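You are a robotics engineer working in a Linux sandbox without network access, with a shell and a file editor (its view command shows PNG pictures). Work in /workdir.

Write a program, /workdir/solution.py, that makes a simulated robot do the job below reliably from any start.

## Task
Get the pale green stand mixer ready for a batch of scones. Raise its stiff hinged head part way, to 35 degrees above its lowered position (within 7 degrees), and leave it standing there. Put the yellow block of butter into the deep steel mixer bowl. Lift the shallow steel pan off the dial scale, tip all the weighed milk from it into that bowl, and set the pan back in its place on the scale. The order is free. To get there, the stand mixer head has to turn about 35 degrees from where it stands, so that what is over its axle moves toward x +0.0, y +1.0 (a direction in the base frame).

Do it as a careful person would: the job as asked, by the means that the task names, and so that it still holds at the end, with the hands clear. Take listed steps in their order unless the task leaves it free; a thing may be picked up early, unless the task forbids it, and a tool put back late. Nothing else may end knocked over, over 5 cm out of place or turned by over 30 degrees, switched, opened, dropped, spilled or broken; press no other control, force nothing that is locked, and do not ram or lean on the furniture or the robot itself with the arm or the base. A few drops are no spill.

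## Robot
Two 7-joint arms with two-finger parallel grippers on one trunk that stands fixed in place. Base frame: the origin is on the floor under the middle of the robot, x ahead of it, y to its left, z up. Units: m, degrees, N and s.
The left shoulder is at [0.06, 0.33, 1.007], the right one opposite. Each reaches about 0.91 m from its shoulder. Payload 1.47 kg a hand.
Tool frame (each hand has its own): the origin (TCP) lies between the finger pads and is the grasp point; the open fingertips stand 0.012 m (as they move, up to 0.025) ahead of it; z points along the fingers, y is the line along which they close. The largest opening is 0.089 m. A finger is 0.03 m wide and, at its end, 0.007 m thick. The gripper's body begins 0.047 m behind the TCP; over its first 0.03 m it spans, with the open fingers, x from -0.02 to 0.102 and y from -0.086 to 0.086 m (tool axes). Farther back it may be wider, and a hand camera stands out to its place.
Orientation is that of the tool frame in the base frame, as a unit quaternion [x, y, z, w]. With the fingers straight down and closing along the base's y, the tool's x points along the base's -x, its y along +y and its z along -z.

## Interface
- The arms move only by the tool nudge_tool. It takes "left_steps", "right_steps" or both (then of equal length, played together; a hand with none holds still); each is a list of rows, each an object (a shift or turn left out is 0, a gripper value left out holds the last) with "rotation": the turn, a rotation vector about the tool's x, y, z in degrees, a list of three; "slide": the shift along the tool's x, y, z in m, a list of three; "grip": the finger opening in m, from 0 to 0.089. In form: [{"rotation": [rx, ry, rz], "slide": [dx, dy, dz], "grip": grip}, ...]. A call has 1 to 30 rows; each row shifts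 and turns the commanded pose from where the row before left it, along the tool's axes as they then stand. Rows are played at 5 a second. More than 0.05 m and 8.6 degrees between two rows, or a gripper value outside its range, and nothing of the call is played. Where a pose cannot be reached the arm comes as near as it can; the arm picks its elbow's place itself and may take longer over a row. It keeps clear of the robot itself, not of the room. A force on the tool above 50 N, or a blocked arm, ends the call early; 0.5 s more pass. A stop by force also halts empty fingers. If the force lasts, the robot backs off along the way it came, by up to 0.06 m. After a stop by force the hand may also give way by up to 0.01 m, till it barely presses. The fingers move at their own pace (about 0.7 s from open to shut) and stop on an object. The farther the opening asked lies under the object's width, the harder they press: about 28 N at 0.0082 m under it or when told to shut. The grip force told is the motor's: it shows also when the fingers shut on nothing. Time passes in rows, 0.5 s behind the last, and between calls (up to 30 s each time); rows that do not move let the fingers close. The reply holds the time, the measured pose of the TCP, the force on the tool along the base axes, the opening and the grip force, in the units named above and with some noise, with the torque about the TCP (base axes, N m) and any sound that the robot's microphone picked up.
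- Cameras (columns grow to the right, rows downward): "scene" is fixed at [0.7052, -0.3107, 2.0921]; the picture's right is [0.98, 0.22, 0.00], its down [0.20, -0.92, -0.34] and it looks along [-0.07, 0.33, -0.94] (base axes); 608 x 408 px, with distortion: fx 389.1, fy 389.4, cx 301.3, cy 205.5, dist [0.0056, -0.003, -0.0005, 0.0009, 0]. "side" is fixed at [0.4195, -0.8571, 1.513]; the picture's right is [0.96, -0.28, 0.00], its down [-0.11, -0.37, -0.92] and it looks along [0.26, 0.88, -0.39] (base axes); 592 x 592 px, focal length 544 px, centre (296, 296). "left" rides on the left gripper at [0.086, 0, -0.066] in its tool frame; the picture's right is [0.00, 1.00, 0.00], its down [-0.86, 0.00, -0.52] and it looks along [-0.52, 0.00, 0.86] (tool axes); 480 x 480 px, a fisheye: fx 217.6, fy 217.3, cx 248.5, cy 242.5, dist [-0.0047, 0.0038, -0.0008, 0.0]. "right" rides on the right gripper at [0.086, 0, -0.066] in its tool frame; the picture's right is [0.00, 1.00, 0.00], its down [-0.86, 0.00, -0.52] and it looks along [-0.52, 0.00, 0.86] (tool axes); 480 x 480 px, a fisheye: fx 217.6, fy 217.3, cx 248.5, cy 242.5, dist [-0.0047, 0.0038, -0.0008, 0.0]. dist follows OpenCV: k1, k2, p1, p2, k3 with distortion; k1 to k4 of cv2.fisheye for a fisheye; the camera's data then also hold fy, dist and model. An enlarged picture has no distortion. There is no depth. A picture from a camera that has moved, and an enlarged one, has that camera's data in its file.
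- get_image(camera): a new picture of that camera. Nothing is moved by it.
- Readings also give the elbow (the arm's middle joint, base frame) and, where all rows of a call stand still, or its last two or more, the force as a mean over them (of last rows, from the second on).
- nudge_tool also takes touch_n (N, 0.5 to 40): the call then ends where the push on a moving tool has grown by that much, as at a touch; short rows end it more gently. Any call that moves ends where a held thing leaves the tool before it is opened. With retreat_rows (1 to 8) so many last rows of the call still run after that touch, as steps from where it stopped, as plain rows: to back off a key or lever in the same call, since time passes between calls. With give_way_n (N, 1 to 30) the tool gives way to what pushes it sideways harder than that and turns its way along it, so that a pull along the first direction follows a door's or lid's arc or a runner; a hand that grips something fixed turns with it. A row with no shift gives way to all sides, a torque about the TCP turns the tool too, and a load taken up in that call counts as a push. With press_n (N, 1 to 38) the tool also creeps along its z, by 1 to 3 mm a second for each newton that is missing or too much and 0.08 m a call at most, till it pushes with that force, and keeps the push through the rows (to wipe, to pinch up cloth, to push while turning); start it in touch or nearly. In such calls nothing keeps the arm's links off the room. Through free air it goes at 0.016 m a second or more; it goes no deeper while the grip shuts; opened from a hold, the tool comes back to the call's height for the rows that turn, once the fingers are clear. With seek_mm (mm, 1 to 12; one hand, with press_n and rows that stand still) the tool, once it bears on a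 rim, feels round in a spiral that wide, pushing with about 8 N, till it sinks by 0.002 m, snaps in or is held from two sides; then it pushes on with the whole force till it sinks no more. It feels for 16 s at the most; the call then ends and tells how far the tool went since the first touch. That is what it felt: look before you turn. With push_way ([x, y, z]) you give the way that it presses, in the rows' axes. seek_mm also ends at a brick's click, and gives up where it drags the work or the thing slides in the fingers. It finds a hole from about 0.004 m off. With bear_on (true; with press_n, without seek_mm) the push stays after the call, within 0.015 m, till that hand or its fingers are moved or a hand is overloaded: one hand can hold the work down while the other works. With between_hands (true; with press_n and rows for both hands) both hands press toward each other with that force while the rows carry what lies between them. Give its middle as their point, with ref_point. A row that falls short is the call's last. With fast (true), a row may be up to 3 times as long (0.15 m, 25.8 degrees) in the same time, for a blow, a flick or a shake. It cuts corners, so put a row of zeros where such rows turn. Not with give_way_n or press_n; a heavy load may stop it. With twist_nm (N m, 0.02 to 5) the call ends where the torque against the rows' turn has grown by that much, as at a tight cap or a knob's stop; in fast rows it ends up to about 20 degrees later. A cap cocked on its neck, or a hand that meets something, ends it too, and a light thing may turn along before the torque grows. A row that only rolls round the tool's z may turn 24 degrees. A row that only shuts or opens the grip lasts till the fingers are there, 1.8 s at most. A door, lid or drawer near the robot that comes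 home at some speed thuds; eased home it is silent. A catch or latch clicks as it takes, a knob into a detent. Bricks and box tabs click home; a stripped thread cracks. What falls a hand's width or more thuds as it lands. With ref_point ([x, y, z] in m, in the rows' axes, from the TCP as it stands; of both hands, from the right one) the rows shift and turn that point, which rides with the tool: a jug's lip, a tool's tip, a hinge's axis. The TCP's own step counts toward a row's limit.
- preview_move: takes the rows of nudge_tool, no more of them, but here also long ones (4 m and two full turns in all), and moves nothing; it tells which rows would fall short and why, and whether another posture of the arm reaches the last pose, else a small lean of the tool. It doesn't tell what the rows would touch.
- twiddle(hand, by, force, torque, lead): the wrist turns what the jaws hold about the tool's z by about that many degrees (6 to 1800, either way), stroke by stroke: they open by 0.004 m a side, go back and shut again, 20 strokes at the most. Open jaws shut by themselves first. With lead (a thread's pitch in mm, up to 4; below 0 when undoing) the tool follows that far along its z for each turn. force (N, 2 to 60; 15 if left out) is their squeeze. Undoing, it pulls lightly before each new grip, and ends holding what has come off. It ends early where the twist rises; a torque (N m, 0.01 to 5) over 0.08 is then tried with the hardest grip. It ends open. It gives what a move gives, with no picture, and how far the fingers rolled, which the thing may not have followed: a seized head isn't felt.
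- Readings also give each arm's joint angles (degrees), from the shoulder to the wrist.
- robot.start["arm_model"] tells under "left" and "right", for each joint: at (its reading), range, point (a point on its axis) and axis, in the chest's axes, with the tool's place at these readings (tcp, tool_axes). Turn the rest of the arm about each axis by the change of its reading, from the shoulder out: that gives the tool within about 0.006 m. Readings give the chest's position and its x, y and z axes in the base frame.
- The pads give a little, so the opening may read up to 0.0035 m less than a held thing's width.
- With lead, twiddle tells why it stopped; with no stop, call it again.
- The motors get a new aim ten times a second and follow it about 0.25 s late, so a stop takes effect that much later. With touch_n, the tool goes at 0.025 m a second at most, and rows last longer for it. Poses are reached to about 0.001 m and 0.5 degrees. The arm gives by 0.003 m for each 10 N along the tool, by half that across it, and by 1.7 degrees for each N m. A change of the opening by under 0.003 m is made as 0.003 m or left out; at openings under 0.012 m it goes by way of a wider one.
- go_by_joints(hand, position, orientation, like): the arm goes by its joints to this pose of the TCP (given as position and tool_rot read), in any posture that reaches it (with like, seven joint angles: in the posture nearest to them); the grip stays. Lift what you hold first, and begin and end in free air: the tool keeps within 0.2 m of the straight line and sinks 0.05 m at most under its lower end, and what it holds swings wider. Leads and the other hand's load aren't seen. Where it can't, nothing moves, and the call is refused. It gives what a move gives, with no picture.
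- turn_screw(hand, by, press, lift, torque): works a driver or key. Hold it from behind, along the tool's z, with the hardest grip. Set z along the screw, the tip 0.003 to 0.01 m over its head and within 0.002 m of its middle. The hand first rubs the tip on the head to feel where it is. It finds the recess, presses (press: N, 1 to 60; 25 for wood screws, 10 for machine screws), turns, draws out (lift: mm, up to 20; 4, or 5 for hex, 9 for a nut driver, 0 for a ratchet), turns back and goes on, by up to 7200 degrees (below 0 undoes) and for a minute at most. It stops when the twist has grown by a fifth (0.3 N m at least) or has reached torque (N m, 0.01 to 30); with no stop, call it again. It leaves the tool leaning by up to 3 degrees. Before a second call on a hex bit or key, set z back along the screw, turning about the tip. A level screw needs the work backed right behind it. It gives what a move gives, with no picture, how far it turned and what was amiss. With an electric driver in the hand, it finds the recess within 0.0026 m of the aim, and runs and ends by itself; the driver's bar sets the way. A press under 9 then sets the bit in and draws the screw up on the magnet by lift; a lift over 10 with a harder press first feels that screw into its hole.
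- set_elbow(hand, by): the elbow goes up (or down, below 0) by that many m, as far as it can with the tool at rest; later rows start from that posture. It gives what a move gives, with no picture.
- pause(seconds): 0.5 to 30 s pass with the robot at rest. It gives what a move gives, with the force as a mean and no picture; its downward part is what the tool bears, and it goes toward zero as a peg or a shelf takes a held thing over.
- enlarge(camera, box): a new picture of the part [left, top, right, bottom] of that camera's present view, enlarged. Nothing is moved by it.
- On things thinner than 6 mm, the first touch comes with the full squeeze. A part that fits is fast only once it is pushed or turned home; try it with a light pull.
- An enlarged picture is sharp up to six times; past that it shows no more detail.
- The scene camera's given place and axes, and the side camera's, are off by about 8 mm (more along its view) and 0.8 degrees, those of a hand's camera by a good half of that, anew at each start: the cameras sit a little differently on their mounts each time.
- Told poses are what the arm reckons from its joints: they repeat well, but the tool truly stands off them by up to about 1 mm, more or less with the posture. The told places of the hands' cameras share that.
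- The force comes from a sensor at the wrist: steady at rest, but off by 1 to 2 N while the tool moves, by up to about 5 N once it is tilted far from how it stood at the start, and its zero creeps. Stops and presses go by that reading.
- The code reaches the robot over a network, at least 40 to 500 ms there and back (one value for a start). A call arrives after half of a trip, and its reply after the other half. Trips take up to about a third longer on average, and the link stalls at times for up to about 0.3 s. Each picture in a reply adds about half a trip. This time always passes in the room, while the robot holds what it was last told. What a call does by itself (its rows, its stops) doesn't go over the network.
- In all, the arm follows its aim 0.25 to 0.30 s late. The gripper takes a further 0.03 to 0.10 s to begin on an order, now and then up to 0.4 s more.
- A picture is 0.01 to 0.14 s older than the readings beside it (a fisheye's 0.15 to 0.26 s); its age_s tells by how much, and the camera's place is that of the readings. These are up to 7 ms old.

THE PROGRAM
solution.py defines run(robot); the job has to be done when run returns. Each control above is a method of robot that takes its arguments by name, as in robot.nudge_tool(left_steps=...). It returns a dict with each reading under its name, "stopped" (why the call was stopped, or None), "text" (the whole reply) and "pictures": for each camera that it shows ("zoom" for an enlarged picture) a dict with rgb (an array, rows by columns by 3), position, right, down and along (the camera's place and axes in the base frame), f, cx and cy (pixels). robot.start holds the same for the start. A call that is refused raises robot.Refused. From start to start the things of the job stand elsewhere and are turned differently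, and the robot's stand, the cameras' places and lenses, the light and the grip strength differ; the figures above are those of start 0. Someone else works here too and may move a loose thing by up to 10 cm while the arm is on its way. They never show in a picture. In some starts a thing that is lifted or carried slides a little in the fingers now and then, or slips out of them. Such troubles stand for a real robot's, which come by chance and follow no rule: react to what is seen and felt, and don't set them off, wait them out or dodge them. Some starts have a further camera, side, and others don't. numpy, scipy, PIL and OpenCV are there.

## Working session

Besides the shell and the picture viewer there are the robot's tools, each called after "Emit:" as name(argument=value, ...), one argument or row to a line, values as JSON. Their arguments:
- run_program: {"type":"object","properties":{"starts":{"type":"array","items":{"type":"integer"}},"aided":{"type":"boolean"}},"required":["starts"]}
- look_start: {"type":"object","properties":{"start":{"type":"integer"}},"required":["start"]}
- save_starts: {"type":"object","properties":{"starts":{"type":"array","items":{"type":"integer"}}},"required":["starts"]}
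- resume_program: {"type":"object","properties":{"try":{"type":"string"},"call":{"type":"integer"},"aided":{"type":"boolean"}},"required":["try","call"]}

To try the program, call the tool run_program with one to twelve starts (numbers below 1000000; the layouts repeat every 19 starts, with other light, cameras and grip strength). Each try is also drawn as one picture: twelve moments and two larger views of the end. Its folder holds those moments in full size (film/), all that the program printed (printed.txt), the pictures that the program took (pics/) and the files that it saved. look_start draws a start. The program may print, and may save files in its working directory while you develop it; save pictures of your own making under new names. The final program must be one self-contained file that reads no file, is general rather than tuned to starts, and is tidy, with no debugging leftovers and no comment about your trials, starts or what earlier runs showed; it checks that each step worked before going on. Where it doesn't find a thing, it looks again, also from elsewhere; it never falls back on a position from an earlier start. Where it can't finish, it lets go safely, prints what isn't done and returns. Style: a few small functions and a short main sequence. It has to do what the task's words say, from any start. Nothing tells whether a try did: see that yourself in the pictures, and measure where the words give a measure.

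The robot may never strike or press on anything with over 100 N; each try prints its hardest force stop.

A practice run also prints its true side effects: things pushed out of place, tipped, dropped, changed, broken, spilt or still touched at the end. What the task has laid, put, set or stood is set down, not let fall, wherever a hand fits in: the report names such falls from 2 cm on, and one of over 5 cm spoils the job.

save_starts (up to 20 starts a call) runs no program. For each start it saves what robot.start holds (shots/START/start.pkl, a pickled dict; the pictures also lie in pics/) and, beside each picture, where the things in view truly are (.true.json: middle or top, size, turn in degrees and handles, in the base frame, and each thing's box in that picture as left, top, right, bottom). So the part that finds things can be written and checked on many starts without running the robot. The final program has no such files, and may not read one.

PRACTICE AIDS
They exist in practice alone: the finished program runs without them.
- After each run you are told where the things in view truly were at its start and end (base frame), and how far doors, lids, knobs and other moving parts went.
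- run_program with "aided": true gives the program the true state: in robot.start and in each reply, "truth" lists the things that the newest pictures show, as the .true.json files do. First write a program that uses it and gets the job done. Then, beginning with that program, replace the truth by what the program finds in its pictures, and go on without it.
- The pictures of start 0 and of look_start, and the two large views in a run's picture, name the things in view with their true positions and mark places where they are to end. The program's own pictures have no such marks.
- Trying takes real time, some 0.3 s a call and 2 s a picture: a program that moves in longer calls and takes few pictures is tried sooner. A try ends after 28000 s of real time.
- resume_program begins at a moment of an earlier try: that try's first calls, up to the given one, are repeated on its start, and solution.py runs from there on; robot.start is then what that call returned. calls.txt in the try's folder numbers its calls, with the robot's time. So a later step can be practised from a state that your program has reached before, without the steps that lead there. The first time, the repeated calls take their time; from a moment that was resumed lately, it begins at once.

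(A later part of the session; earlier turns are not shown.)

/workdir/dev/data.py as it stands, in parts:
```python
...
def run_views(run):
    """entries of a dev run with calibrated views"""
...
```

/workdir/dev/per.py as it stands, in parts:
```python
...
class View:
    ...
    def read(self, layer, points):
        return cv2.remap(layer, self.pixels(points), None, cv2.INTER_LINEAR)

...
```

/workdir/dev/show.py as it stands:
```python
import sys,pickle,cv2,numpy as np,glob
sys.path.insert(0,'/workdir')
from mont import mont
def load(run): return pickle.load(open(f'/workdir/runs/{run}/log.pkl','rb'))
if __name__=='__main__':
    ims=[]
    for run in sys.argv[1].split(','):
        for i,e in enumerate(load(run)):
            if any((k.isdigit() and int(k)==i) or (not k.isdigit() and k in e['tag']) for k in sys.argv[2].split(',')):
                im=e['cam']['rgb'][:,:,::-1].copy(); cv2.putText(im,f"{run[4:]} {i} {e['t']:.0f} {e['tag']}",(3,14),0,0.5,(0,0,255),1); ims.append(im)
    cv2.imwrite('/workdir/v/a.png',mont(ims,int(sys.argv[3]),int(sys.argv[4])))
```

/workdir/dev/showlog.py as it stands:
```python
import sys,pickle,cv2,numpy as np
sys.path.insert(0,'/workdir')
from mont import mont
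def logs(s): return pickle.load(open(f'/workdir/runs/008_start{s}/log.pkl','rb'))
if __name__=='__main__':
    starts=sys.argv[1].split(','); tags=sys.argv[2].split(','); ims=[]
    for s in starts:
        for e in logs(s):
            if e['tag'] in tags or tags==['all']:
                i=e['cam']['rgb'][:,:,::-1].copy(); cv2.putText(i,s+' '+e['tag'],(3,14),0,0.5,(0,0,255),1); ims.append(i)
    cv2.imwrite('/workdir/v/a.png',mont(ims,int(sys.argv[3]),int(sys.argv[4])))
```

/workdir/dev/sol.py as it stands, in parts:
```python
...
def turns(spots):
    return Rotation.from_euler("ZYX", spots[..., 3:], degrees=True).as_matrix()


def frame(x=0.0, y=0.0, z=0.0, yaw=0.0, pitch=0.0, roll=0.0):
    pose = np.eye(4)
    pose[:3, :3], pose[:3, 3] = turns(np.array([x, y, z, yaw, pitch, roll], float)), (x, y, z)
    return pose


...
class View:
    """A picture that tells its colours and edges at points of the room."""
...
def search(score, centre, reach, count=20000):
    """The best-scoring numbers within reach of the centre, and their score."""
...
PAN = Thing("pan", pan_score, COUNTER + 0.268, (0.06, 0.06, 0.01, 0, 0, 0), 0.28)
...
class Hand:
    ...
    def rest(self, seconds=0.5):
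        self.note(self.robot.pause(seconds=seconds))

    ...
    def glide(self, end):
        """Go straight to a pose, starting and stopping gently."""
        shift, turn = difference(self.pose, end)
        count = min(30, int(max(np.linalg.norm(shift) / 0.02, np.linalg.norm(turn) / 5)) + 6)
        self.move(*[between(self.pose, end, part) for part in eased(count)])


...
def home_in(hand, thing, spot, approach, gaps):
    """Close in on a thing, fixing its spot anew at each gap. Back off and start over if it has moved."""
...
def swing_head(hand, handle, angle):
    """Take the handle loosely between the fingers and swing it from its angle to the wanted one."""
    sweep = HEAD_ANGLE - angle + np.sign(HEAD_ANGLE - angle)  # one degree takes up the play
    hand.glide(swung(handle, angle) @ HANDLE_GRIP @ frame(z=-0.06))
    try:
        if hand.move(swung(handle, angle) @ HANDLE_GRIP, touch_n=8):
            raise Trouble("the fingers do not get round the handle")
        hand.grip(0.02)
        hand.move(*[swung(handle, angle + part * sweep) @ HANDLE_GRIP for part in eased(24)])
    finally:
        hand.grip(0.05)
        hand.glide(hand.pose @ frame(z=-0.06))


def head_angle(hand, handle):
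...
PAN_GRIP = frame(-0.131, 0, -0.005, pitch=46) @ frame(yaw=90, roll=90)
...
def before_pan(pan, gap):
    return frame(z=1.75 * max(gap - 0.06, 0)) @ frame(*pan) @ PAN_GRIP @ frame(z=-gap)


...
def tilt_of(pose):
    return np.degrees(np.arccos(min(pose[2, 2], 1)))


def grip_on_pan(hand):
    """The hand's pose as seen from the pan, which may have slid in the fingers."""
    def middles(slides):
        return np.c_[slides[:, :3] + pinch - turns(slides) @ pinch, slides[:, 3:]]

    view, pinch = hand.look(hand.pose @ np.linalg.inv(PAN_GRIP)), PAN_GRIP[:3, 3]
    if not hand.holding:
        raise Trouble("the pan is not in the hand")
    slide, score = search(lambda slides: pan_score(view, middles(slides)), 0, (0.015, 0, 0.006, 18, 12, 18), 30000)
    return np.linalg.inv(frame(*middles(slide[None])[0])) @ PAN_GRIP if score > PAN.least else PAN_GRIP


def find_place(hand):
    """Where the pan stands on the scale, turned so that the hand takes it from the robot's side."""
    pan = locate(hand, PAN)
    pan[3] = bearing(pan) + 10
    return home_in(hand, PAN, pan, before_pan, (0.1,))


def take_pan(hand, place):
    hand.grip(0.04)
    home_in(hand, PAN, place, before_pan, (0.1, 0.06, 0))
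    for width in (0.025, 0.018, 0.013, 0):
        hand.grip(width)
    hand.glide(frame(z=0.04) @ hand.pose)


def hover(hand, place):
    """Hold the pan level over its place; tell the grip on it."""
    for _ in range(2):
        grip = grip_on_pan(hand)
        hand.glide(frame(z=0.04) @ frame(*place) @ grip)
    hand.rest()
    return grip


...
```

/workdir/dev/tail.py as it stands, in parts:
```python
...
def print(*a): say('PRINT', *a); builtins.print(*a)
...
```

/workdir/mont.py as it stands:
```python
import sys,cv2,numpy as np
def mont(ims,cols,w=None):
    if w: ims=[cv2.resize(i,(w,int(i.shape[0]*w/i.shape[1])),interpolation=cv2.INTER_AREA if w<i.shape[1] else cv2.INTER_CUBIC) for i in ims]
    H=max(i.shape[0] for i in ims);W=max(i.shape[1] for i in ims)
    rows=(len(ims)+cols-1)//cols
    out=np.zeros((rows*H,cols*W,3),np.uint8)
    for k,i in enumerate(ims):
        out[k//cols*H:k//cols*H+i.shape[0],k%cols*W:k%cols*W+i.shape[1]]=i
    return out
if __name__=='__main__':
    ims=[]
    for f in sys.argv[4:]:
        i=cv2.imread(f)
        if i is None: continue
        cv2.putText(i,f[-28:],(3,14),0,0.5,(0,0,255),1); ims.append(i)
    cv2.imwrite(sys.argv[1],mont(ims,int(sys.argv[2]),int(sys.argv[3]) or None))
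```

```bash
cd /workdir && cat > dev/t16.py <<'EOF'
from data import *
from multiprocessing import Pool
cv2.setNumThreads(1)
D=[]
for run in ('012_start0','012_start1','012_start14'):
    L=run_views(run)
    z=[e for e in L if 'take_pan' in e['tag']][-2]
    D.append((run,z,[e for e in L if 'grip_on_pan' in e['tag']]))
def test(p):
    rx,rz,pen=p; f=pan_score; out=[]; S=[]
    for run,z,H in D:
        c=np.array(z['truth']['scale pan']['centre'])+[0,0,.021]; b=(z['fits'][-1][1][:3]-c)*1000; row=[]
        for e in H:
            O=e['pose']@np.linalg.inv(PAN_GRIP); v=View(e['cam'],e['err'],O); pinch=PAN_GRIP[:3,3]
            mid=lambda s: np.c_[s[:, :3] + pinch - turns(s) @ pinch, s[:, 3:]]
            s,sc=search(lambda s:f(v,mid(s))-pen*abs(s[:,0]),0,(rx, 0, rz, 18, 12, 18),30000)
            P=O@frame(*mid(s[None])[0]); row.append(np.r_[(P@[0,0,-.021,1])[:3]*1000-np.array(e['truth']['scale pan']['centre'])*1000-b,tilt_of(P)-e['truth']['scale pan']['tilt']]); S.append(sc)
        out.append((b,np.array(row)))
    A=np.concatenate([o[1] for o in out])
    return p,np.mean(S),A.mean(0),A.std(0),abs(A).max(0),[o[1][-1] for o in out]
if __name__=='__main__':
    P=[(.015,.006,0),(0,.006,0),(0,0,0),(0,.003,0),(.003,.006,0),(.015,.006,3),(.015,.008,6)]
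    for r in Pool(os.cpu_count()).map(test,P): print(r[0],'%.3f'%r[1],*r[2:5],*r[5])
EOF
cd dev && time python3 t16.py
```

```text
(0.015, 0.006, 0) 0.517 [ 3.2  2.9 -1.  -0. ] [3.3 3.3 1.6 0.6] [11.3 10.1  3.6  1.4] [ 7.3  7.3 -3.3 -0.4] [ 0.1 -1.1  0.8 -0.5] [ 3.4  3.5  0.5 -0.4]
(0, 0.006, 0) 0.490 [-1.8 -0.6  0.7 -0.1] [1.9 2.1 1.5 0.5] [5.1 3.9 3.5 0.9] [-2.   2.  -1.4 -0.4] [-4.2 -3.8  2.5 -0.4] [-0.3 -2.7  1.4 -0.4]
(0, 0, 0) 0.472 [-3.2  1.5  0.9  0.2] [4.2 3.  2.6 0.7] [13.4  7.2  7.8  1.3] [-0.4 -0.8  0.2  0.1] [-9.4  5.9  4.3  0.3] [-1.3 -1.4  2.2 -0.8]
(0, 0.003, 0) 0.489 [-2.3  0.3  0.9  0.1] [2.8 2.6 1.7 0.6] [9.3 6.1 4.5 1.2] [-1.9  1.9 -1.3 -0.3] [-4.3 -3.6  2.7 -0.4] [-0.2 -3.   1.4 -0.4]
(0.003, 0.006, 0) 0.504 [-0.2 -0.5  0.6 -0.1] [1.7 2.  1.6 0.3] [2.8 3.5 5.4 0.9] [ 1.1  1.2 -1.1 -0.2] [-2.4 -2.1  1.5 -0.3] [ 0.7  1.3  0.9 -0.5]
(0.015, 0.006, 3) 0.504 [ 0.7  0.6 -0.1 -0.1] [2.1 3.  1.4 0.4] [ 4.7 10.   3.   0.7] [ 1.7  1.8 -1.2 -0.3] [-0.4 -1.3  1.1 -0.6] [ 2.8  3.6  0.5 -0.5]
(0.015, 0.008, 6) 0.498 [-0.4 -0.5  0.4 -0. ] [1.5 2.  1.4 0.5] [4.3 3.8 3.2 1.5] [ 1.6  1.6 -1.  -0.3] [-0.8 -1.3  1.2 -0.4] [-1.2 -3.8  1.5 -0.4]
real	0m23.571s
user	0m37.766s
sys	0m3.742s
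```

```bash
cd /workdir && python3 - <<'EOF'
s=open('dev/sol.py').read()
def rep(a,b):
    global s
    assert s.count(a)==1,(a,s.count(a)); s=s.replace(a,b)
rep("0, (0.015, 0, 0.006, 18, 12, 18), 30000)","0, (0.003, 0, 0.006, 18, 12, 18), 30000)")
rep("    return home_in(hand, PAN, pan, before_pan, (0.1,))","    hand.grip(0.04)\n    return home_in(hand, PAN, pan, before_pan, (0.1, 0.06))")
rep("    hand.grip(0.04)\n    home_in(hand, PAN, place, before_pan, (0.1, 0.06, 0))","    home_in(hand, PAN, place, before_pan, (0.06, 0))")
rep('''    for _ in range(2):
        grip = grip_on_pan(hand)
        hand.glide(frame(z=0.04) @ frame(*place) @ grip)
    hand.rest()
    return grip
''','''    grip = grip_on_pan(hand)
    hand.glide(frame(z=0.04) @ frame(*place) @ grip)
    hand.rest()
    return grip
''')
rep('''    hand.glide(hand.pose @ frame(z=-0.06))
    hand.glide(before_pan(place, 0.1))
''','''    hand.glide(hand.pose @ frame(z=-0.06))
    hand.glide(before_pan(place, 0.06))
''')
open('dev/sol.py','w').write(s)
EOF
cat dev/sol.py dev/tail.py > solution.py
cat > dev/rep.sh <<'EOF'
#!/bin/bash
# brief report of dev runs
for d in runs/$1_start*; do echo "== $d"; grep -E "PRINT|\*\*|SHORT|TROUBLE|Traceback|sound|head angle" $d/out.txt | cut -c1-${2:-170}; done
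EOF
chmod +x dev/rep.sh
```

```text
(no output)
```

Emit:
run_program(
  starts=[2,3,4,6,8,11,15,17],
  aided=true,
)

```text
start 2: the program ran to its end; ended at 223 s after 117 calls; force stops 0; side effects: none; picture: runs/013_start2/film.png
truly, at the start (base frame, m): stand mixer head middle [0.544, 0.33, 1.186], turned to -0.0 degrees (shut 0.0, open 50.0); butter middle [0.596, -0.333, 0.918], turned -16.0 degrees; mixer bowl middle [0.516, -0.064, 0.975], turned -55.0 degrees; scale pan middle [0.872, -0.038, 1.147], turned -180.0 degrees; stand mixer speed dial middle [0.617, 0.405, 1.189], turned to 0.0 degrees (shut 0.0, open 120.0); stand mixer beater middle [0.545, 0.25, 1.032], turned to 0.0 degrees (shut 0.0, open 180.0); stand mixer middle [0.545, 0.32, 1.013], turned 0.0 degrees
truly, at the end (base frame, m): stand mixer head middle [0.543, 0.383, 1.247], turned to 34.2 degrees (shut 0.0, open 50.0); butter middle [0.498, -0.053, 0.942], turned 32.0 degrees; mixer bowl middle [0.516, -0.064, 0.975], turned -55.0 degrees; scale pan middle [0.872, -0.036, 1.147], turned 178.0 degrees; stand mixer beater middle [0.544, 0.229, 1.165], turned to 0.0 degrees (shut 0.0, open 180.0); stand mixer speed dial middle [0.616, 0.445, 1.208], turned to 0.0 degrees (shut 0.0, open 120.0); stand mixer middle [0.545, 0.32, 1.013], turned 0.0 degrees
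truly, parts that move: stand mixer head turns from 0 (shut) to 50 (open) degrees: -0 at the start, -0 to 34.2 on the way, 34.2 at the end; stand mixer speed dial turns from 0 (shut) to 120 (open) degrees: 0 at the start, 0 to 0 on the way, 0 at the end; stand mixer beater turns from 0 (shut) to 180 (open) degrees: 0 at the start, 0 to 0 on the way, 0 at the end; dial scale needle turns from -60 (shut) to 380 (open) degrees: 9 at the start, -15.9 to 9 on the way, 0 at the end; dial scale cradle slides from -2 (shut) to 16 (open) mm: 0.4 at the start, -0.7 to 0.4 on the way, 0 at the end; first aid box door turns from 0 (shut) to 110 (open) degrees: 0 at the start, 0 to 0 on the way, 0 at the end

start 3: the program ran to its end; ended at 257 s after 117 calls; force stops 0; side effects: none; picture: runs/013_start3/film.png
truly, at the start (base frame, m): stand mixer head middle [0.544, 0.38, 1.186], turned to -0.0 degrees (shut 0.0, open 50.0); butter middle [0.639, -0.271, 0.918], turned -6.0 degrees; mixer bowl middle [0.537, 0.043, 0.975], turned 173.0 degrees; scale pan middle [0.872, 0.012, 1.147], turned -180.0 degrees; stand mixer beater middle [0.545, 0.3, 1.032], turned to 0.0 degrees (shut 0.0, open 180.0); stand mixer speed dial middle [0.617, 0.455, 1.189], turned to 0.0 degrees (shut 0.0, open 120.0); stand mixer middle [0.545, 0.37, 1.013], turned 0.0 degrees
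truly, at the end (base frame, m): stand mixer head middle [0.543, 0.434, 1.248], turned to 35.1 degrees (shut 0.0, open 50.0); butter middle [0.549, 0.035, 0.942], turned 37.0 degrees; mixer bowl middle [0.537, 0.043, 0.975], turned 173.0 degrees; scale pan middle [0.869, 0.011, 1.147], turned 180.0 degrees; stand mixer beater middle [0.544, 0.279, 1.168], turned to 0.0 degrees (shut 0.0, open 180.0); stand mixer speed dial middle [0.616, 0.496, 1.208], turned to 0.0 degrees (shut 0.0, open 120.0); stand mixer middle [0.545, 0.37, 1.013], turned 0.0 degrees
truly, parts that move: stand mixer head turns from 0 (shut) to 50 (open) degrees: -0 at the start, -0 to 35.1 on the way, 35.1 at the end; stand mixer beater turns from 0 (shut) to 180 (open) degrees: 0 at the start, 0 to 0 on the way, 0 at the end; stand mixer speed dial turns from 0 (shut) to 120 (open) degrees: 0 at the start, 0 to 0 on the way, 0 at the end; dial scale needle turns from -60 (shut) to 380 (open) degrees: 9 at the start, -15.9 to 9 on the way, -0 at the end; dial scale cradle slides from -2 (shut) to 16 (open) mm: 0.4 at the start, -0.7 to 0.4 on the way, -0 at the end; first aid box door turns from 0 (shut) to 110 (open) degrees: 0 at the start, 0 to 0 on the way, 0 at the end

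start 4: the program ran to its end; ended at 228 s after 102 calls; force stops 0; side effects: none; picture: runs/013_start4/film.png
truly, at the start (base frame, m): stand mixer head middle [0.544, 0.33, 1.186], turned to -0.0 degrees (shut 0.0, open 50.0); butter middle [0.722, -0.304, 0.918], turned 39.0 degrees; mixer bowl middle [0.519, -0.027, 0.975], turned -44.0 degrees; scale pan middle [0.872, -0.038, 1.147], turned -180.0 degrees; stand mixer speed dial middle [0.617, 0.405, 1.189], turned to 0.0 degrees (shut 0.0, open 120.0); stand mixer beater middle [0.545, 0.25, 1.032], turned to 0.0 degrees (shut 0.0, open 180.0); stand mixer middle [0.545, 0.32, 1.013], turned 0.0 degrees
truly, at the end (base frame, m): stand mixer head middle [0.543, 0.384, 1.248], turned to 35.2 degrees (shut 0.0, open 50.0); butter middle [0.498, -0.019, 0.942], turned 35.0 degrees; mixer bowl middle [0.519, -0.027, 0.975], turned -44.0 degrees; scale pan middle [0.869, -0.037, 1.147], turned -178.0 degrees; stand mixer beater middle [0.544, 0.229, 1.169], turned to 0.0 degrees (shut 0.0, open 180.0); stand mixer speed dial middle [0.616, 0.446, 1.208], turned to 0.0 degrees (shut 0.0, open 120.0); stand mixer middle [0.545, 0.32, 1.013], turned 0.0 degrees
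truly, parts that move: stand mixer head turns from 0 (shut) to 50 (open) degrees: -0 at the start, -0 to 35.2 on the way, 35.2 at the end; stand mixer speed dial turns from 0 (shut) to 120 (open) degrees: 0 at the start, 0 to 0 on the way, 0 at the end; stand mixer beater turns from 0 (shut) to 180 (open) degrees: 0 at the start, 0 to 0 on the way, 0 at the end; dial scale needle turns from -60 (shut) to 380 (open) degrees: 9 at the start, -16 to 9 on the way, 0 at the end; dial scale cradle slides from -2 (shut) to 16 (open) mm: 0.4 at the start, -0.7 to 0.4 on the way, 0 at the end; first aid box door turns from 0 (shut) to 110 (open) degrees: 0 at the start, 0 to 0 on the way, 0 at the end

start 6: the program ran to its end; ended at 267 s after 133 calls; force stops 0; side effects: none; picture: runs/013_start6/film.png
truly, at the start (base frame, m): stand mixer head middle [0.544, 0.33, 1.186], turned to -0.0 degrees (shut 0.0, open 50.0); butter middle [0.661, -0.29, 0.918], turned 147.0 degrees; mixer bowl middle [0.562, -0.07, 0.975], turned 1.0 degrees; scale pan middle [0.872, -0.038, 1.147], turned -180.0 degrees; stand mixer speed dial middle [0.617, 0.405, 1.189], turned to 0.0 degrees (shut 0.0, open 120.0); stand mixer beater middle [0.545, 0.25, 1.032], turned to 0.0 degrees (shut 0.0, open 180.0); stand mixer middle [0.545, 0.32, 1.013], turned 0.0 degrees
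truly, at the end (base frame, m): stand mixer head middle [0.543, 0.385, 1.248], turned to 35.3 degrees (shut 0.0, open 50.0); butter middle [0.535, -0.074, 0.937], turned -152.0 degrees; mixer bowl middle [0.562, -0.07, 0.975], turned 1.0 degrees; scale pan middle [0.87, -0.039, 1.147], turned -180.0 degrees; stand mixer beater middle [0.544, 0.23, 1.169], turned to 0.0 degrees (shut 0.0, open 180.0); stand mixer speed dial middle [0.616, 0.447, 1.208], turned to 0.0 degrees (shut 0.0, open 120.0); stand mixer middle [0.545, 0.32, 1.013], turned 0.0 degrees
truly, parts that move: stand mixer head turns from 0 (shut) to 50 (open) degrees: -0 at the start, -0 to 35.3 on the way, 35.3 at the end; stand mixer speed dial turns from 0 (shut) to 120 (open) degrees: 0 at the start, 0 to 0 on the way, 0 at the end; stand mixer beater turns from 0 (shut) to 180 (open) degrees: 0 at the start, 0 to 0 on the way, 0 at the end; dial scale needle turns from -60 (shut) to 380 (open) degrees: 9 at the start, -15.9 to 9 on the way, 0 at the end; dial scale cradle slides from -2 (shut) to 16 (open) mm: 0.4 at the start, -0.7 to 0.4 on the way, 0 at the end; first aid box door turns from 0 (shut) to 110 (open) degrees: 0 at the start, 0 to 0 on the way, 0 at the end

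start 8: the program ran to its end; ended at 224 s after 111 calls; force stops 0; side effects: none; picture: runs/013_start8/film.png
truly, at the start (base frame, m): stand mixer head middle [0.544, 0.28, 1.186], turned to -0.0 degrees (shut 0.0, open 50.0); butter middle [0.718, -0.283, 0.918], turned -101.0 degrees; mixer bowl middle [0.524, -0.136, 0.975], turned 87.0 degrees; scale pan middle [0.872, -0.088, 1.147], turned -180.0 degrees; stand mixer speed dial middle [0.617, 0.355, 1.189], turned to 0.0 degrees (shut 0.0, open 120.0); stand mixer beater middle [0.545, 0.2, 1.032], turned to 0.0 degrees (shut 0.0, open 180.0); stand mixer middle [0.545, 0.27, 1.013], turned 0.0 degrees
truly, at the end (base frame, m): stand mixer head middle [0.543, 0.333, 1.247], turned to 34.7 degrees (shut 0.0, open 50.0); butter middle [0.515, -0.158, 0.941], turned 20.0 degrees; mixer bowl middle [0.524, -0.136, 0.975], turned 87.0 degrees; scale pan middle [0.868, -0.089, 1.147], turned -179.0 degrees; stand mixer beater middle [0.544, 0.179, 1.167], turned to 0.0 degrees (shut 0.0, open 180.0); stand mixer speed dial middle [0.616, 0.396, 1.208], turned to 0.0 degrees (shut 0.0, open 120.0); stand mixer middle [0.545, 0.27, 1.013], turned 0.0 degrees
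truly, parts that move: stand mixer head turns from 0 (shut) to 50 (open) degrees: -0 at the start, -0 to 34.7 on the way, 34.7 at the end; stand mixer speed dial turns from 0 (shut) to 120 (open) degrees: 0 at the start, 0 to 0 on the way, 0 at the end; stand mixer beater turns from 0 (shut) to 180 (open) degrees: 0 at the start, 0 to 0 on the way, 0 at the end; dial scale needle turns from -60 (shut) to 380 (open) degrees: 9 at the start, -15.9 to 9 on the way, 0 at the end; dial scale cradle slides from -2 (shut) to 16 (open) mm: 0.4 at the start, -0.7 to 0.4 on the way, 0 at the end; first aid box door turns from 0 (shut) to 110 (open) degrees: 0 at the start, 0 to 0 on the way, 0 at the end

start 11: the program ran to its end; ended at 202 s after 100 calls; force stops 0; side effects: none; picture: runs/013_start11/film.png
truly, at the start (base frame, m): stand mixer head middle [0.831, 0.344, 1.186], turned to -0.0 degrees (shut 0.0, open 50.0); butter middle [0.356, -0.104, 0.918], turned -78.0 degrees; mixer bowl middle [0.538, 0.063, 0.975], turned -91.0 degrees; scale pan middle [0.802, -0.148, 1.147], turned 135.0 degrees
truly, at the end (base frame, m): stand mixer head middle [0.866, 0.381, 1.247], turned to 34.1 degrees (shut 0.0, open 50.0); butter middle [0.531, 0.074, 0.94], turned -139.0 degrees; mixer bowl middle [0.538, 0.063, 0.975], turned -91.0 degrees; scale pan middle [0.8, -0.151, 1.147], turned 135.0 degrees; dial scale cradle middle [0.802, -0.148, 1.12], slid to 0.0 (shut -0.002, open 0.016); stand mixer beater middle [0.758, 0.272, 1.164], turned to 0.0 degrees (shut 0.0, open 180.0)
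truly, parts that move: stand mixer head turns from 0 (shut) to 50 (open) degrees: -0 at the start, -0 to 34.1 on the way, 34.1 at the end; stand mixer beater turns from 0 (shut) to 180 (open) degrees: 0 at the start, 0 to 0 on the way, 0 at the end; stand mixer speed dial turns from 0 (shut) to 120 (open) degrees: 0 at the start, 0 to 0 on the way, 0 at the end; dial scale needle turns from -60 (shut) to 380 (open) degrees: 9 at the start, -15.9 to 9 on the way, 0 at the end; dial scale cradle slides from -2 (shut) to 16 (open) mm: 0.4 at the start, -0.7 to 0.4 on the way, 0 at the end; first aid box door turns from 0 (shut) to 110 (open) degrees: 0 at the start, 0 to 0 on the way, 0 at the end

start 15: the program ran to its end; ended at 290 s after 150 calls; force stops 0; side effects: butter broken; picture: runs/013_start15/film.png
truly, at the start (base frame, m): stand mixer head middle [0.544, 0.28, 1.186], turned to -0.0 degrees (shut 0.0, open 50.0); butter middle [0.516, -0.324, 0.918], turned -132.0 degrees; mixer bowl middle [0.537, -0.08, 0.975], turned -41.0 degrees; scale pan middle [0.872, -0.088, 1.147], turned -180.0 degrees; stand mixer speed dial middle [0.617, 0.355, 1.189], turned to 0.0 degrees (shut 0.0, open 120.0); stand mixer beater middle [0.545, 0.2, 1.032], turned to 0.0 degrees (shut 0.0, open 180.0); stand mixer middle [0.545, 0.27, 1.013], turned 0.0 degrees
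truly, at the end (base frame, m): stand mixer head middle [0.543, 0.333, 1.248], turned to 34.7 degrees (shut 0.0, open 50.0); butter middle [0.515, -0.072, 0.941], turned -150.0 degrees; mixer bowl middle [0.537, -0.08, 0.975], turned -41.0 degrees; scale pan middle [0.872, -0.088, 1.147], turned 179.0 degrees; stand mixer beater middle [0.544, 0.179, 1.167], turned to 0.0 degrees (shut 0.0, open 180.0); stand mixer speed dial middle [0.616, 0.396, 1.208], turned to 0.0 degrees (shut 0.0, open 120.0); stand mixer middle [0.545, 0.27, 1.013], turned 0.0 degrees
truly, parts that move: stand mixer head turns from 0 (shut) to 50 (open) degrees: -0 at the start, -0 to 34.7 on the way, 34.7 at the end; stand mixer speed dial turns from 0 (shut) to 120 (open) degrees: 0 at the start, 0 to 0 on the way, 0 at the end; stand mixer beater turns from 0 (shut) to 180 (open) degrees: 0 at the start, 0 to 0 on the way, 0 at the end; dial scale needle turns from -60 (shut) to 380 (open) degrees: 9 at the start, -16 to 16.5 on the way, 0 at the end; dial scale cradle slides from -2 (shut) to 16 (open) mm: 0.4 at the start, -0.7 to 0.7 on the way, 0 at the end; first aid box door turns from 0 (shut) to 110 (open) degrees: 0 at the start, 0 to 0 on the way, 0 at the end

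start 17: the program ran to its end; ended at 219 s after 102 calls; force stops 0; side effects: none; picture: runs/013_start17/film.png
truly, at the start (base frame, m): stand mixer head middle [0.544, 0.38, 1.186], turned to -0.0 degrees (shut 0.0, open 50.0); butter middle [0.496, -0.195, 0.918], turned -161.0 degrees; mixer bowl middle [0.524, 0.006, 0.975], turned -101.0 degrees; scale pan middle [0.872, 0.012, 1.147], turned -180.0 degrees; stand mixer beater middle [0.545, 0.3, 1.032], turned to 0.0 degrees (shut 0.0, open 180.0); stand mixer speed dial middle [0.617, 0.455, 1.189], turned to 0.0 degrees (shut 0.0, open 120.0); stand mixer middle [0.545, 0.37, 1.013], turned 0.0 degrees
truly, at the end (base frame, m): stand mixer head middle [0.543, 0.433, 1.247], turned to 34.6 degrees (shut 0.0, open 50.0); butter middle [0.522, 0.02, 0.942], turned -143.0 degrees; mixer bowl middle [0.524, 0.006, 0.975], turned -101.0 degrees; scale pan middle [0.869, 0.012, 1.147], turned -180.0 degrees; stand mixer beater middle [0.544, 0.279, 1.166], turned to 0.0 degrees (shut 0.0, open 180.0); stand mixer speed dial middle [0.616, 0.496, 1.208], turned to 0.0 degrees (shut 0.0, open 120.0); stand mixer middle [0.545, 0.37, 1.013], turned 0.0 degrees
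truly, parts that move: stand mixer head turns from 0 (shut) to 50 (open) degrees: -0 at the start, -0 to 34.6 on the way, 34.6 at the end; stand mixer beater turns from 0 (shut) to 180 (open) degrees: 0 at the start, 0 to 0 on the way, 0 at the end; stand mixer speed dial turns from 0 (shut) to 120 (open) degrees: 0 at the start, 0 to 0 on the way, 0 at the end; dial scale needle turns from -60 (shut) to 380 (open) degrees: 9 at the start, -15.9 to 15.2 on the way, 0 at the end; dial scale cradle slides from -2 (shut) to 16 (open) mm: 0.4 at the start, -0.7 to 0.6 on the way, 0 at the end; first aid box door turns from 0 (shut) to 110 (open) degrees: 0 at the start, 0 to 0 on the way, 0 at the end
```

```bash
cd /workdir; dev/rep.sh 013; grep -E "butter" runs/013_start15/out.txt | sed -e 's/<put_butter//; s/ q \[[^]]*\]//' | cut -c1-170
```

```text
== runs/013_start11
  32.2 SEE head angle 34.5 true 34.1
  82.9   ** butter in hand [ 0.013 -0.001  0.008] -> [0.013 0.    0.016] yaw -78.0 tilt 4 tcp [ 0.359 -0.115  1.15 ]
 165.9   ** scale pan in hand [0.008 0.088 0.101] -> [0.011 0.091 0.099] yaw 159.0 tilt 65 tcp [0.426 0.    1.264]
== runs/013_start15
  35.0 SEE head angle 34.75 true 34.7
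 185.3 TROUBLE home_in<tip_pan<pour_milk the bowl is not where it was
== runs/013_start17
  35.0 SEE head angle 34.5 true 34.6
== runs/013_start2
  37.2 SEE head angle 34.5 true 34.2
== runs/013_start3
  41.9 SEE head angle 35.0 true 35.1
== runs/013_start4
  35.7 SEE head angle 35.0 true 35.2
  93.7   ** butter in hand [ 0.015 -0.     0.009] -> [ 0.015 -0.     0.015] yaw 40.0 tilt 14 tcp [ 0.71  -0.312  1.15 ]
  99.3   ** butter in hand [ 0.015 -0.     0.015] -> [ 0.013 -0.     0.02 ] yaw 36.0 tilt 5 tcp [ 0.487 -0.019  1.158]
== runs/013_start6
  38.3 SEE head angle 34.75 true 35.3
  95.1 TROUBLE rise<take_butter<put_butter stopped in row 9 (right hand): the held thing left the tool; the commanded pose is now the measured one
 159.2   ** butter in hand [0.011 0.    0.009] -> [0.013 0.    0.014] yaw -152.0 tilt 15 tcp [ 0.523 -0.081  0.951]
== runs/013_start8
  35.7 SEE head angle 34.75 true 34.7
  48.0 SEE locate bowl [ 0.522 -0.049  1.05   0.     0.     0.   ] err [-0.9 19.1  0.   0. ] score 0.67
  48.0 SEE locate butter [   0.512   -0.304    0.918 -133.045    0.       0.   ] err [-4.  20.4  0.  -1. ] score 0.84
  48.0 SEE locate pan [ 0.865 -0.07   1.168  0.     0.     0.   ] err [-6.9 17.7  0.   0. ] score 0.68
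  56.5    put_butter 30  at [0.4095, -0.3035, 1.2038] F [0.0, 0.1, 0.3] w 0.0889 0.1   
  58.8    put_butter 8  at [0.4197, -0.2996, 1.2] F [0.1, 0.1, 0.1] w 0.0889 0.0   
  60.2    take_butter 3 0.089 at [0.4197, -0.2996, 1.2] F [0.1, -0.1, 0.1] w 0.0889 0.0   
  63.1    home_in<take_butter 11  at [0.5022, -0.3154, 1.1161] F [-0.4, -0.1, 0.3] w 0.0889 0.1   
  64.3 SEE find<home_in<take_butter butter [ 0.517 -0.32   0.918 50.583  0.     0.   ] err [0.6 3.7 0.  2.6] score 0.45
  66.8    home_in<take_butter 6  at [0.5061, -0.3318, 1.1162] F [0.2, -0.3, 0.5] w 0.0889 0.0   
  68.0 SEE find<home_in<take_butter butter [ 0.515 -0.322  0.918 49.341  0.     0.   ] err [-1.4  1.9  0.   1.3] score 0.60
  75.4    home_in<take_butter 4  at [0.5055, -0.333, 0.9657] F [-0.5, 0.1, 0.7] w 0.0889 0.1   
  76.6 SEE find<home_in<take_butter butter [ 0.516 -0.321  0.918 48.785  0.     0.   ] err [0.3 2.7 0.  0.8] score 0.73
  79.5    home_in<take_butter 1  at [0.5063, -0.333, 0.9259] F [-0.3, 0.1, 0.7] w 0.0889 0.0   
  80.6 SEE find<home_in<take_butter butter [ 0.517 -0.321  0.918 48.779  0.     0.   ] err [1.  3.1 0.  0.8] score 0.53
  82.9    take_butter 3 0.0634 at [0.5064, -0.3329, 0.926] F [-0.1, -0.2, 0.7] w 0.0626 0.1   
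  84.2    take_butter 3 0.0603 at [0.5064, -0.3329, 0.926] F [-0.4, -0.1, 0.6] w 0.0598 0.2   
  85.6    take_butter 3 0.0572 at [0.5064, -0.3329, 0.926] F [-0.1, 0.0, 0.7] w 0.0567 0.0   
  86.9    take_butter 3 0.054099999999999995 at [0.5065, -0.333, 0.9262] F [0.6, -0.5, 1.6] w 0.0542 1.4   
  88.5    take_butter 3 0.051 at [0.5064, -0.3329, 0.9261] F [-0.1, -0.6, 0.2] w 0.0525 0.1 stopped in row 3 (right hand): the held thing left the tool; the commanded pos
  89.8    take_butter 3 0.0479 at [0.5064, -0.3328, 0.9264] F [0.2, -0.7, 1.1] w 0.0493 4.4   
  93.3    rise<take_butter 14  at [0.5067, -0.3335, 1.1498] F [0.0, -0.4, -1.8] w 0.0493 4.3   
  97.9    home_in<lay_in_bowl 19  at [0.5021, -0.0602, 1.1598] F [0.0, -0.6, -1.5] w 0.0493 4.0   
  99.0 SEE find<home_in<lay_in_bowl bowl [ 0.521 -0.068  1.05   0.     0.     0.   ] err [-1.6  0.3  0.   0. ] score 0.50
 101.5    home_in<lay_in_bowl 6  at [0.5014, -0.0788, 1.1604] F [0.1, -0.2, -1.1] w 0.0493 4.2   
 102.7 SEE find<home_in<lay_in_bowl bowl [ 0.522 -0.066  1.05   0.     0.     0.   ] err [-1.3  1.7  0.   0. ] score 0.52
 106.5    home_in<lay_in_bowl 2  at [0.5019, -0.0784, 1.0948] F [-0.4, 0.1, -1.0] w 0.0493 4.4   
 107.8 SEE find<home_in<lay_in_bowl bowl [ 0.521 -0.067  1.05   0.     0.     0.   ] err [-2.1  0.8  0.   0. ] score 0.54
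 115.2    set_down<lay_in_bowl 7  at [0.5017, -0.0785, 0.9499] F [-0.2, 0.1, -0.7] w 0.0493 4.1 stopped in row 7 (right hand): the force on the tool changed by as much as
 116.7    lay_in_bowl 3 0.066 at [0.501, -0.0786, 0.9506] F [0.0, 0.0, 0.6] w 0.0661 0.0   
 120.2    rise<lay_in_bowl 14  at [0.5007, -0.077, 1.1497] F [-0.1, -0.2, 0.4] w 0.0661 0.1   
 121.4 SEE find butter [ 0.513 -0.071  0.934 29.619  0.     0.   ] err [-1.5  1.4 -6.6 -0.4] score 0.72
 126.2    put_butter 18  at [0.4213, -0.3009, 1.1996] F [0.2, -0.1, 0.6] w 0.0661 0.0   
```

```bash
cd /workdir && for d in runs/012_* runs/013_*; do echo -n "$d: "; grep -E "  take_butter<put_butter 3 0.0[56]" $d/out.txt | sed -E 's/.* 3 (0\.0[0-9]{2,3}).* w ([0-9.]+) ([0-9.]+) .*/\1>\2,\3/' | tr '\n' ' '; echo; done; grep -E "SEE.*(pour_milk)" runs/013_start15/out.txt | cut -c1-170; grep -hE "SEE find<home_in<tip_pan" runs/013_*/out.txt | sed 's/.*err//'; python3 dev/show.py 013_start15 'home_in<tip_pan,locate<pour' 2 720
```

```text
runs/012_start0: 0.0634>0.0629,0.0 0.0603>0.0601,0.0 0.0572>0.0567,0.1 0.0540>0.0542,1.6 0.051>0.0524,4.6 
runs/012_start1: 0.0634>0.0627,0.0 0.0603>0.06,0.0 0.0572>0.0568,0.1 0.0540>0.0544,1.1 0.051>0.0524,4.7 0.0634>0.0627,0.0 0.0603>0.06,0.0 0.0572>0.0568,0.1 0.0540>0.0544,1.1 0.051>0.0529,4.6 
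runs/012_start14: 0.0634>0.0626,0.1 0.0603>0.0598,0.0 0.0572>0.057,0.7 0.0540>0.0542,1.1 0.051>0.0525,5.3 
runs/013_start11: 0.0634>0.0627,0.0 0.0603>0.0602,0.1 0.0572>0.057,0.1 0.0540>0.0544,1.7 0.051>0.0525,5.3 
runs/013_start15: 0.0634>0.0626,0.1 0.0603>0.0598,0.2 0.0572>0.0567,0.0 0.0540>0.0542,1.4 0.051>0.0525,0.1 
runs/013_start17: 0.0634>0.0629,0.1 0.0603>0.0601,0.1 0.0572>0.0567,0.0 0.0540>0.0542,0.4 0.051>0.0527,3.5 
runs/013_start2: 0.0634>0.0627,0.0 0.0603>0.0601,0.1 0.0572>0.0568,0.1 0.0540>0.0543,1.4 0.051>0.0528,3.9 
runs/013_start3: 0.0634>0.0629,0.0 0.0603>0.0601,0.0 0.0572>0.0572,0.1 0.0540>0.0543,1.0 0.051>0.0528,4.9 
runs/013_start4: 0.0634>0.0627,0.0 0.0603>0.06,0.0 0.0572>0.0568,0.8 0.0540>0.0544,1.3 0.051>0.0525,6.0 
runs/013_start6: 0.0634>0.0628,0.0 0.0603>0.0601,0.1 0.0572>0.0572,0.3 0.0540>0.0543,1.0 0.051>0.0528,4.3 0.0634>0.0628,0.1 0.0603>0.0601,0.1 0.0572>0.0568,0.1 0.0540>0.0543,1.5 0.051>0.0524,4.7 
runs/013_start8: 0.0634>0.0628,0.0 0.0603>0.0601,0.2 0.0572>0.0567,0.0 0.0540>0.0544,0.9 0.051>0.0527,4.9 
 145.3 SEE locate<pour_milk bowl [ 0.523 -0.05   1.05   0.     0.     0.   ] err [-0.1 18.1  0.   0. ] score 0.60
 149.5 SEE find<home_in<take_pan<pour_milk pan [ 0.869 -0.087  1.164 27.877  0.     0.   ] err [-2.8  0.5 -3.9  0. ] score 0.48
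 154.2 SEE find<home_in<take_pan<pour_milk pan [ 0.872 -0.086  1.164 27.877  0.     0.   ] err [-0.5  1.8 -3.8  0. ] score 0.42
 172.9 SEE find<home_in<tip_pan<pour_milk bowl [ 0.517 -0.069  1.05   0.     0.     0.   ] err [-6.5 -0.7  0.   0. ] score 0.42
 176.7 SEE find<home_in<tip_pan<pour_milk bowl [ 0.494 -0.073  1.05   0.     0.     0.   ] err [-29.3  -5.4   0.    0. ] score 0.40
 180.5 SEE find<home_in<tip_pan<pour_milk bowl [0.455 0.048 1.05  0.    0.    0.   ] err [-68.  115.7   0.    0. ] score 0.39
 185.3 SEE find<home_in<tip_pan<pour_milk bowl [ 0.433 -0.066  1.05   0.     0.     0.   ] err [-90.5   1.4   0.    0. ] score 0.35
 205.5 SEE locate<pour_milk bowl [ 0.523 -0.05   1.05   0.     0.     0.   ] err [-0.1 18.   0.   0. ] score 0.60
 209.2 SEE find<home_in<take_pan<pour_milk pan [ 0.869 -0.089  1.164 27.877  0.     0.   ] err [-2.9  1.6 -4.3  0. ] score 0.50
 213.9 SEE find<home_in<take_pan<pour_milk pan [ 0.872 -0.089  1.163 27.877  0.     0.   ] err [ 0.2  2.2 -4.5  0. ] score 0.41
 232.7 SEE find<home_in<tip_pan<pour_milk bowl [ 0.516 -0.069  1.05   0.     0.     0.   ] err [-7.  -0.9  0.   0. ] score 0.46
 236.3 SEE find<home_in<tip_pan<pour_milk bowl [ 0.516 -0.068  1.05   0.     0.     0.   ] err [-7.5 -0.3  0.   0. ] score 0.41
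 242.7 SEE find<tip_pan<pour_milk bowl [ 0.518 -0.076  1.05   0.     0.     0.   ] err [-4.8 -8.2  0.   0. ] score 0.21
 [ 4.7 -2.2  0.   0. ] score 0.40
 [-6.5 -0.7  0.   0. ] score 0.42
 [-29.3  -5.4   0.    0. ] score 0.40
 [-68.  115.7   0.    0. ] score 0.39
 [-90.5   1.4   0.    0. ] score 0.35
 [-7.  -0.9  0.   0. ] score 0.46
 [-7.5 -0.3  0.   0. ] score 0.41
 [-3.1 -1.5  0.   0. ] score 0.51
 [-0.   0.9  0.   0. ] score 0.50
 [-0.7  1.2  0.   0. ] score 0.50
 [-0.1  2.9  0.   0. ] score 0.57
 [-0.1  2.8  0.   0. ] score 0.56
 [-4.5  1.1  0.   0. ] score 0.51
 [-2.   3.6  0.   0. ] score 0.51
 [-2.6  1.   0.   0. ] score 0.55
```

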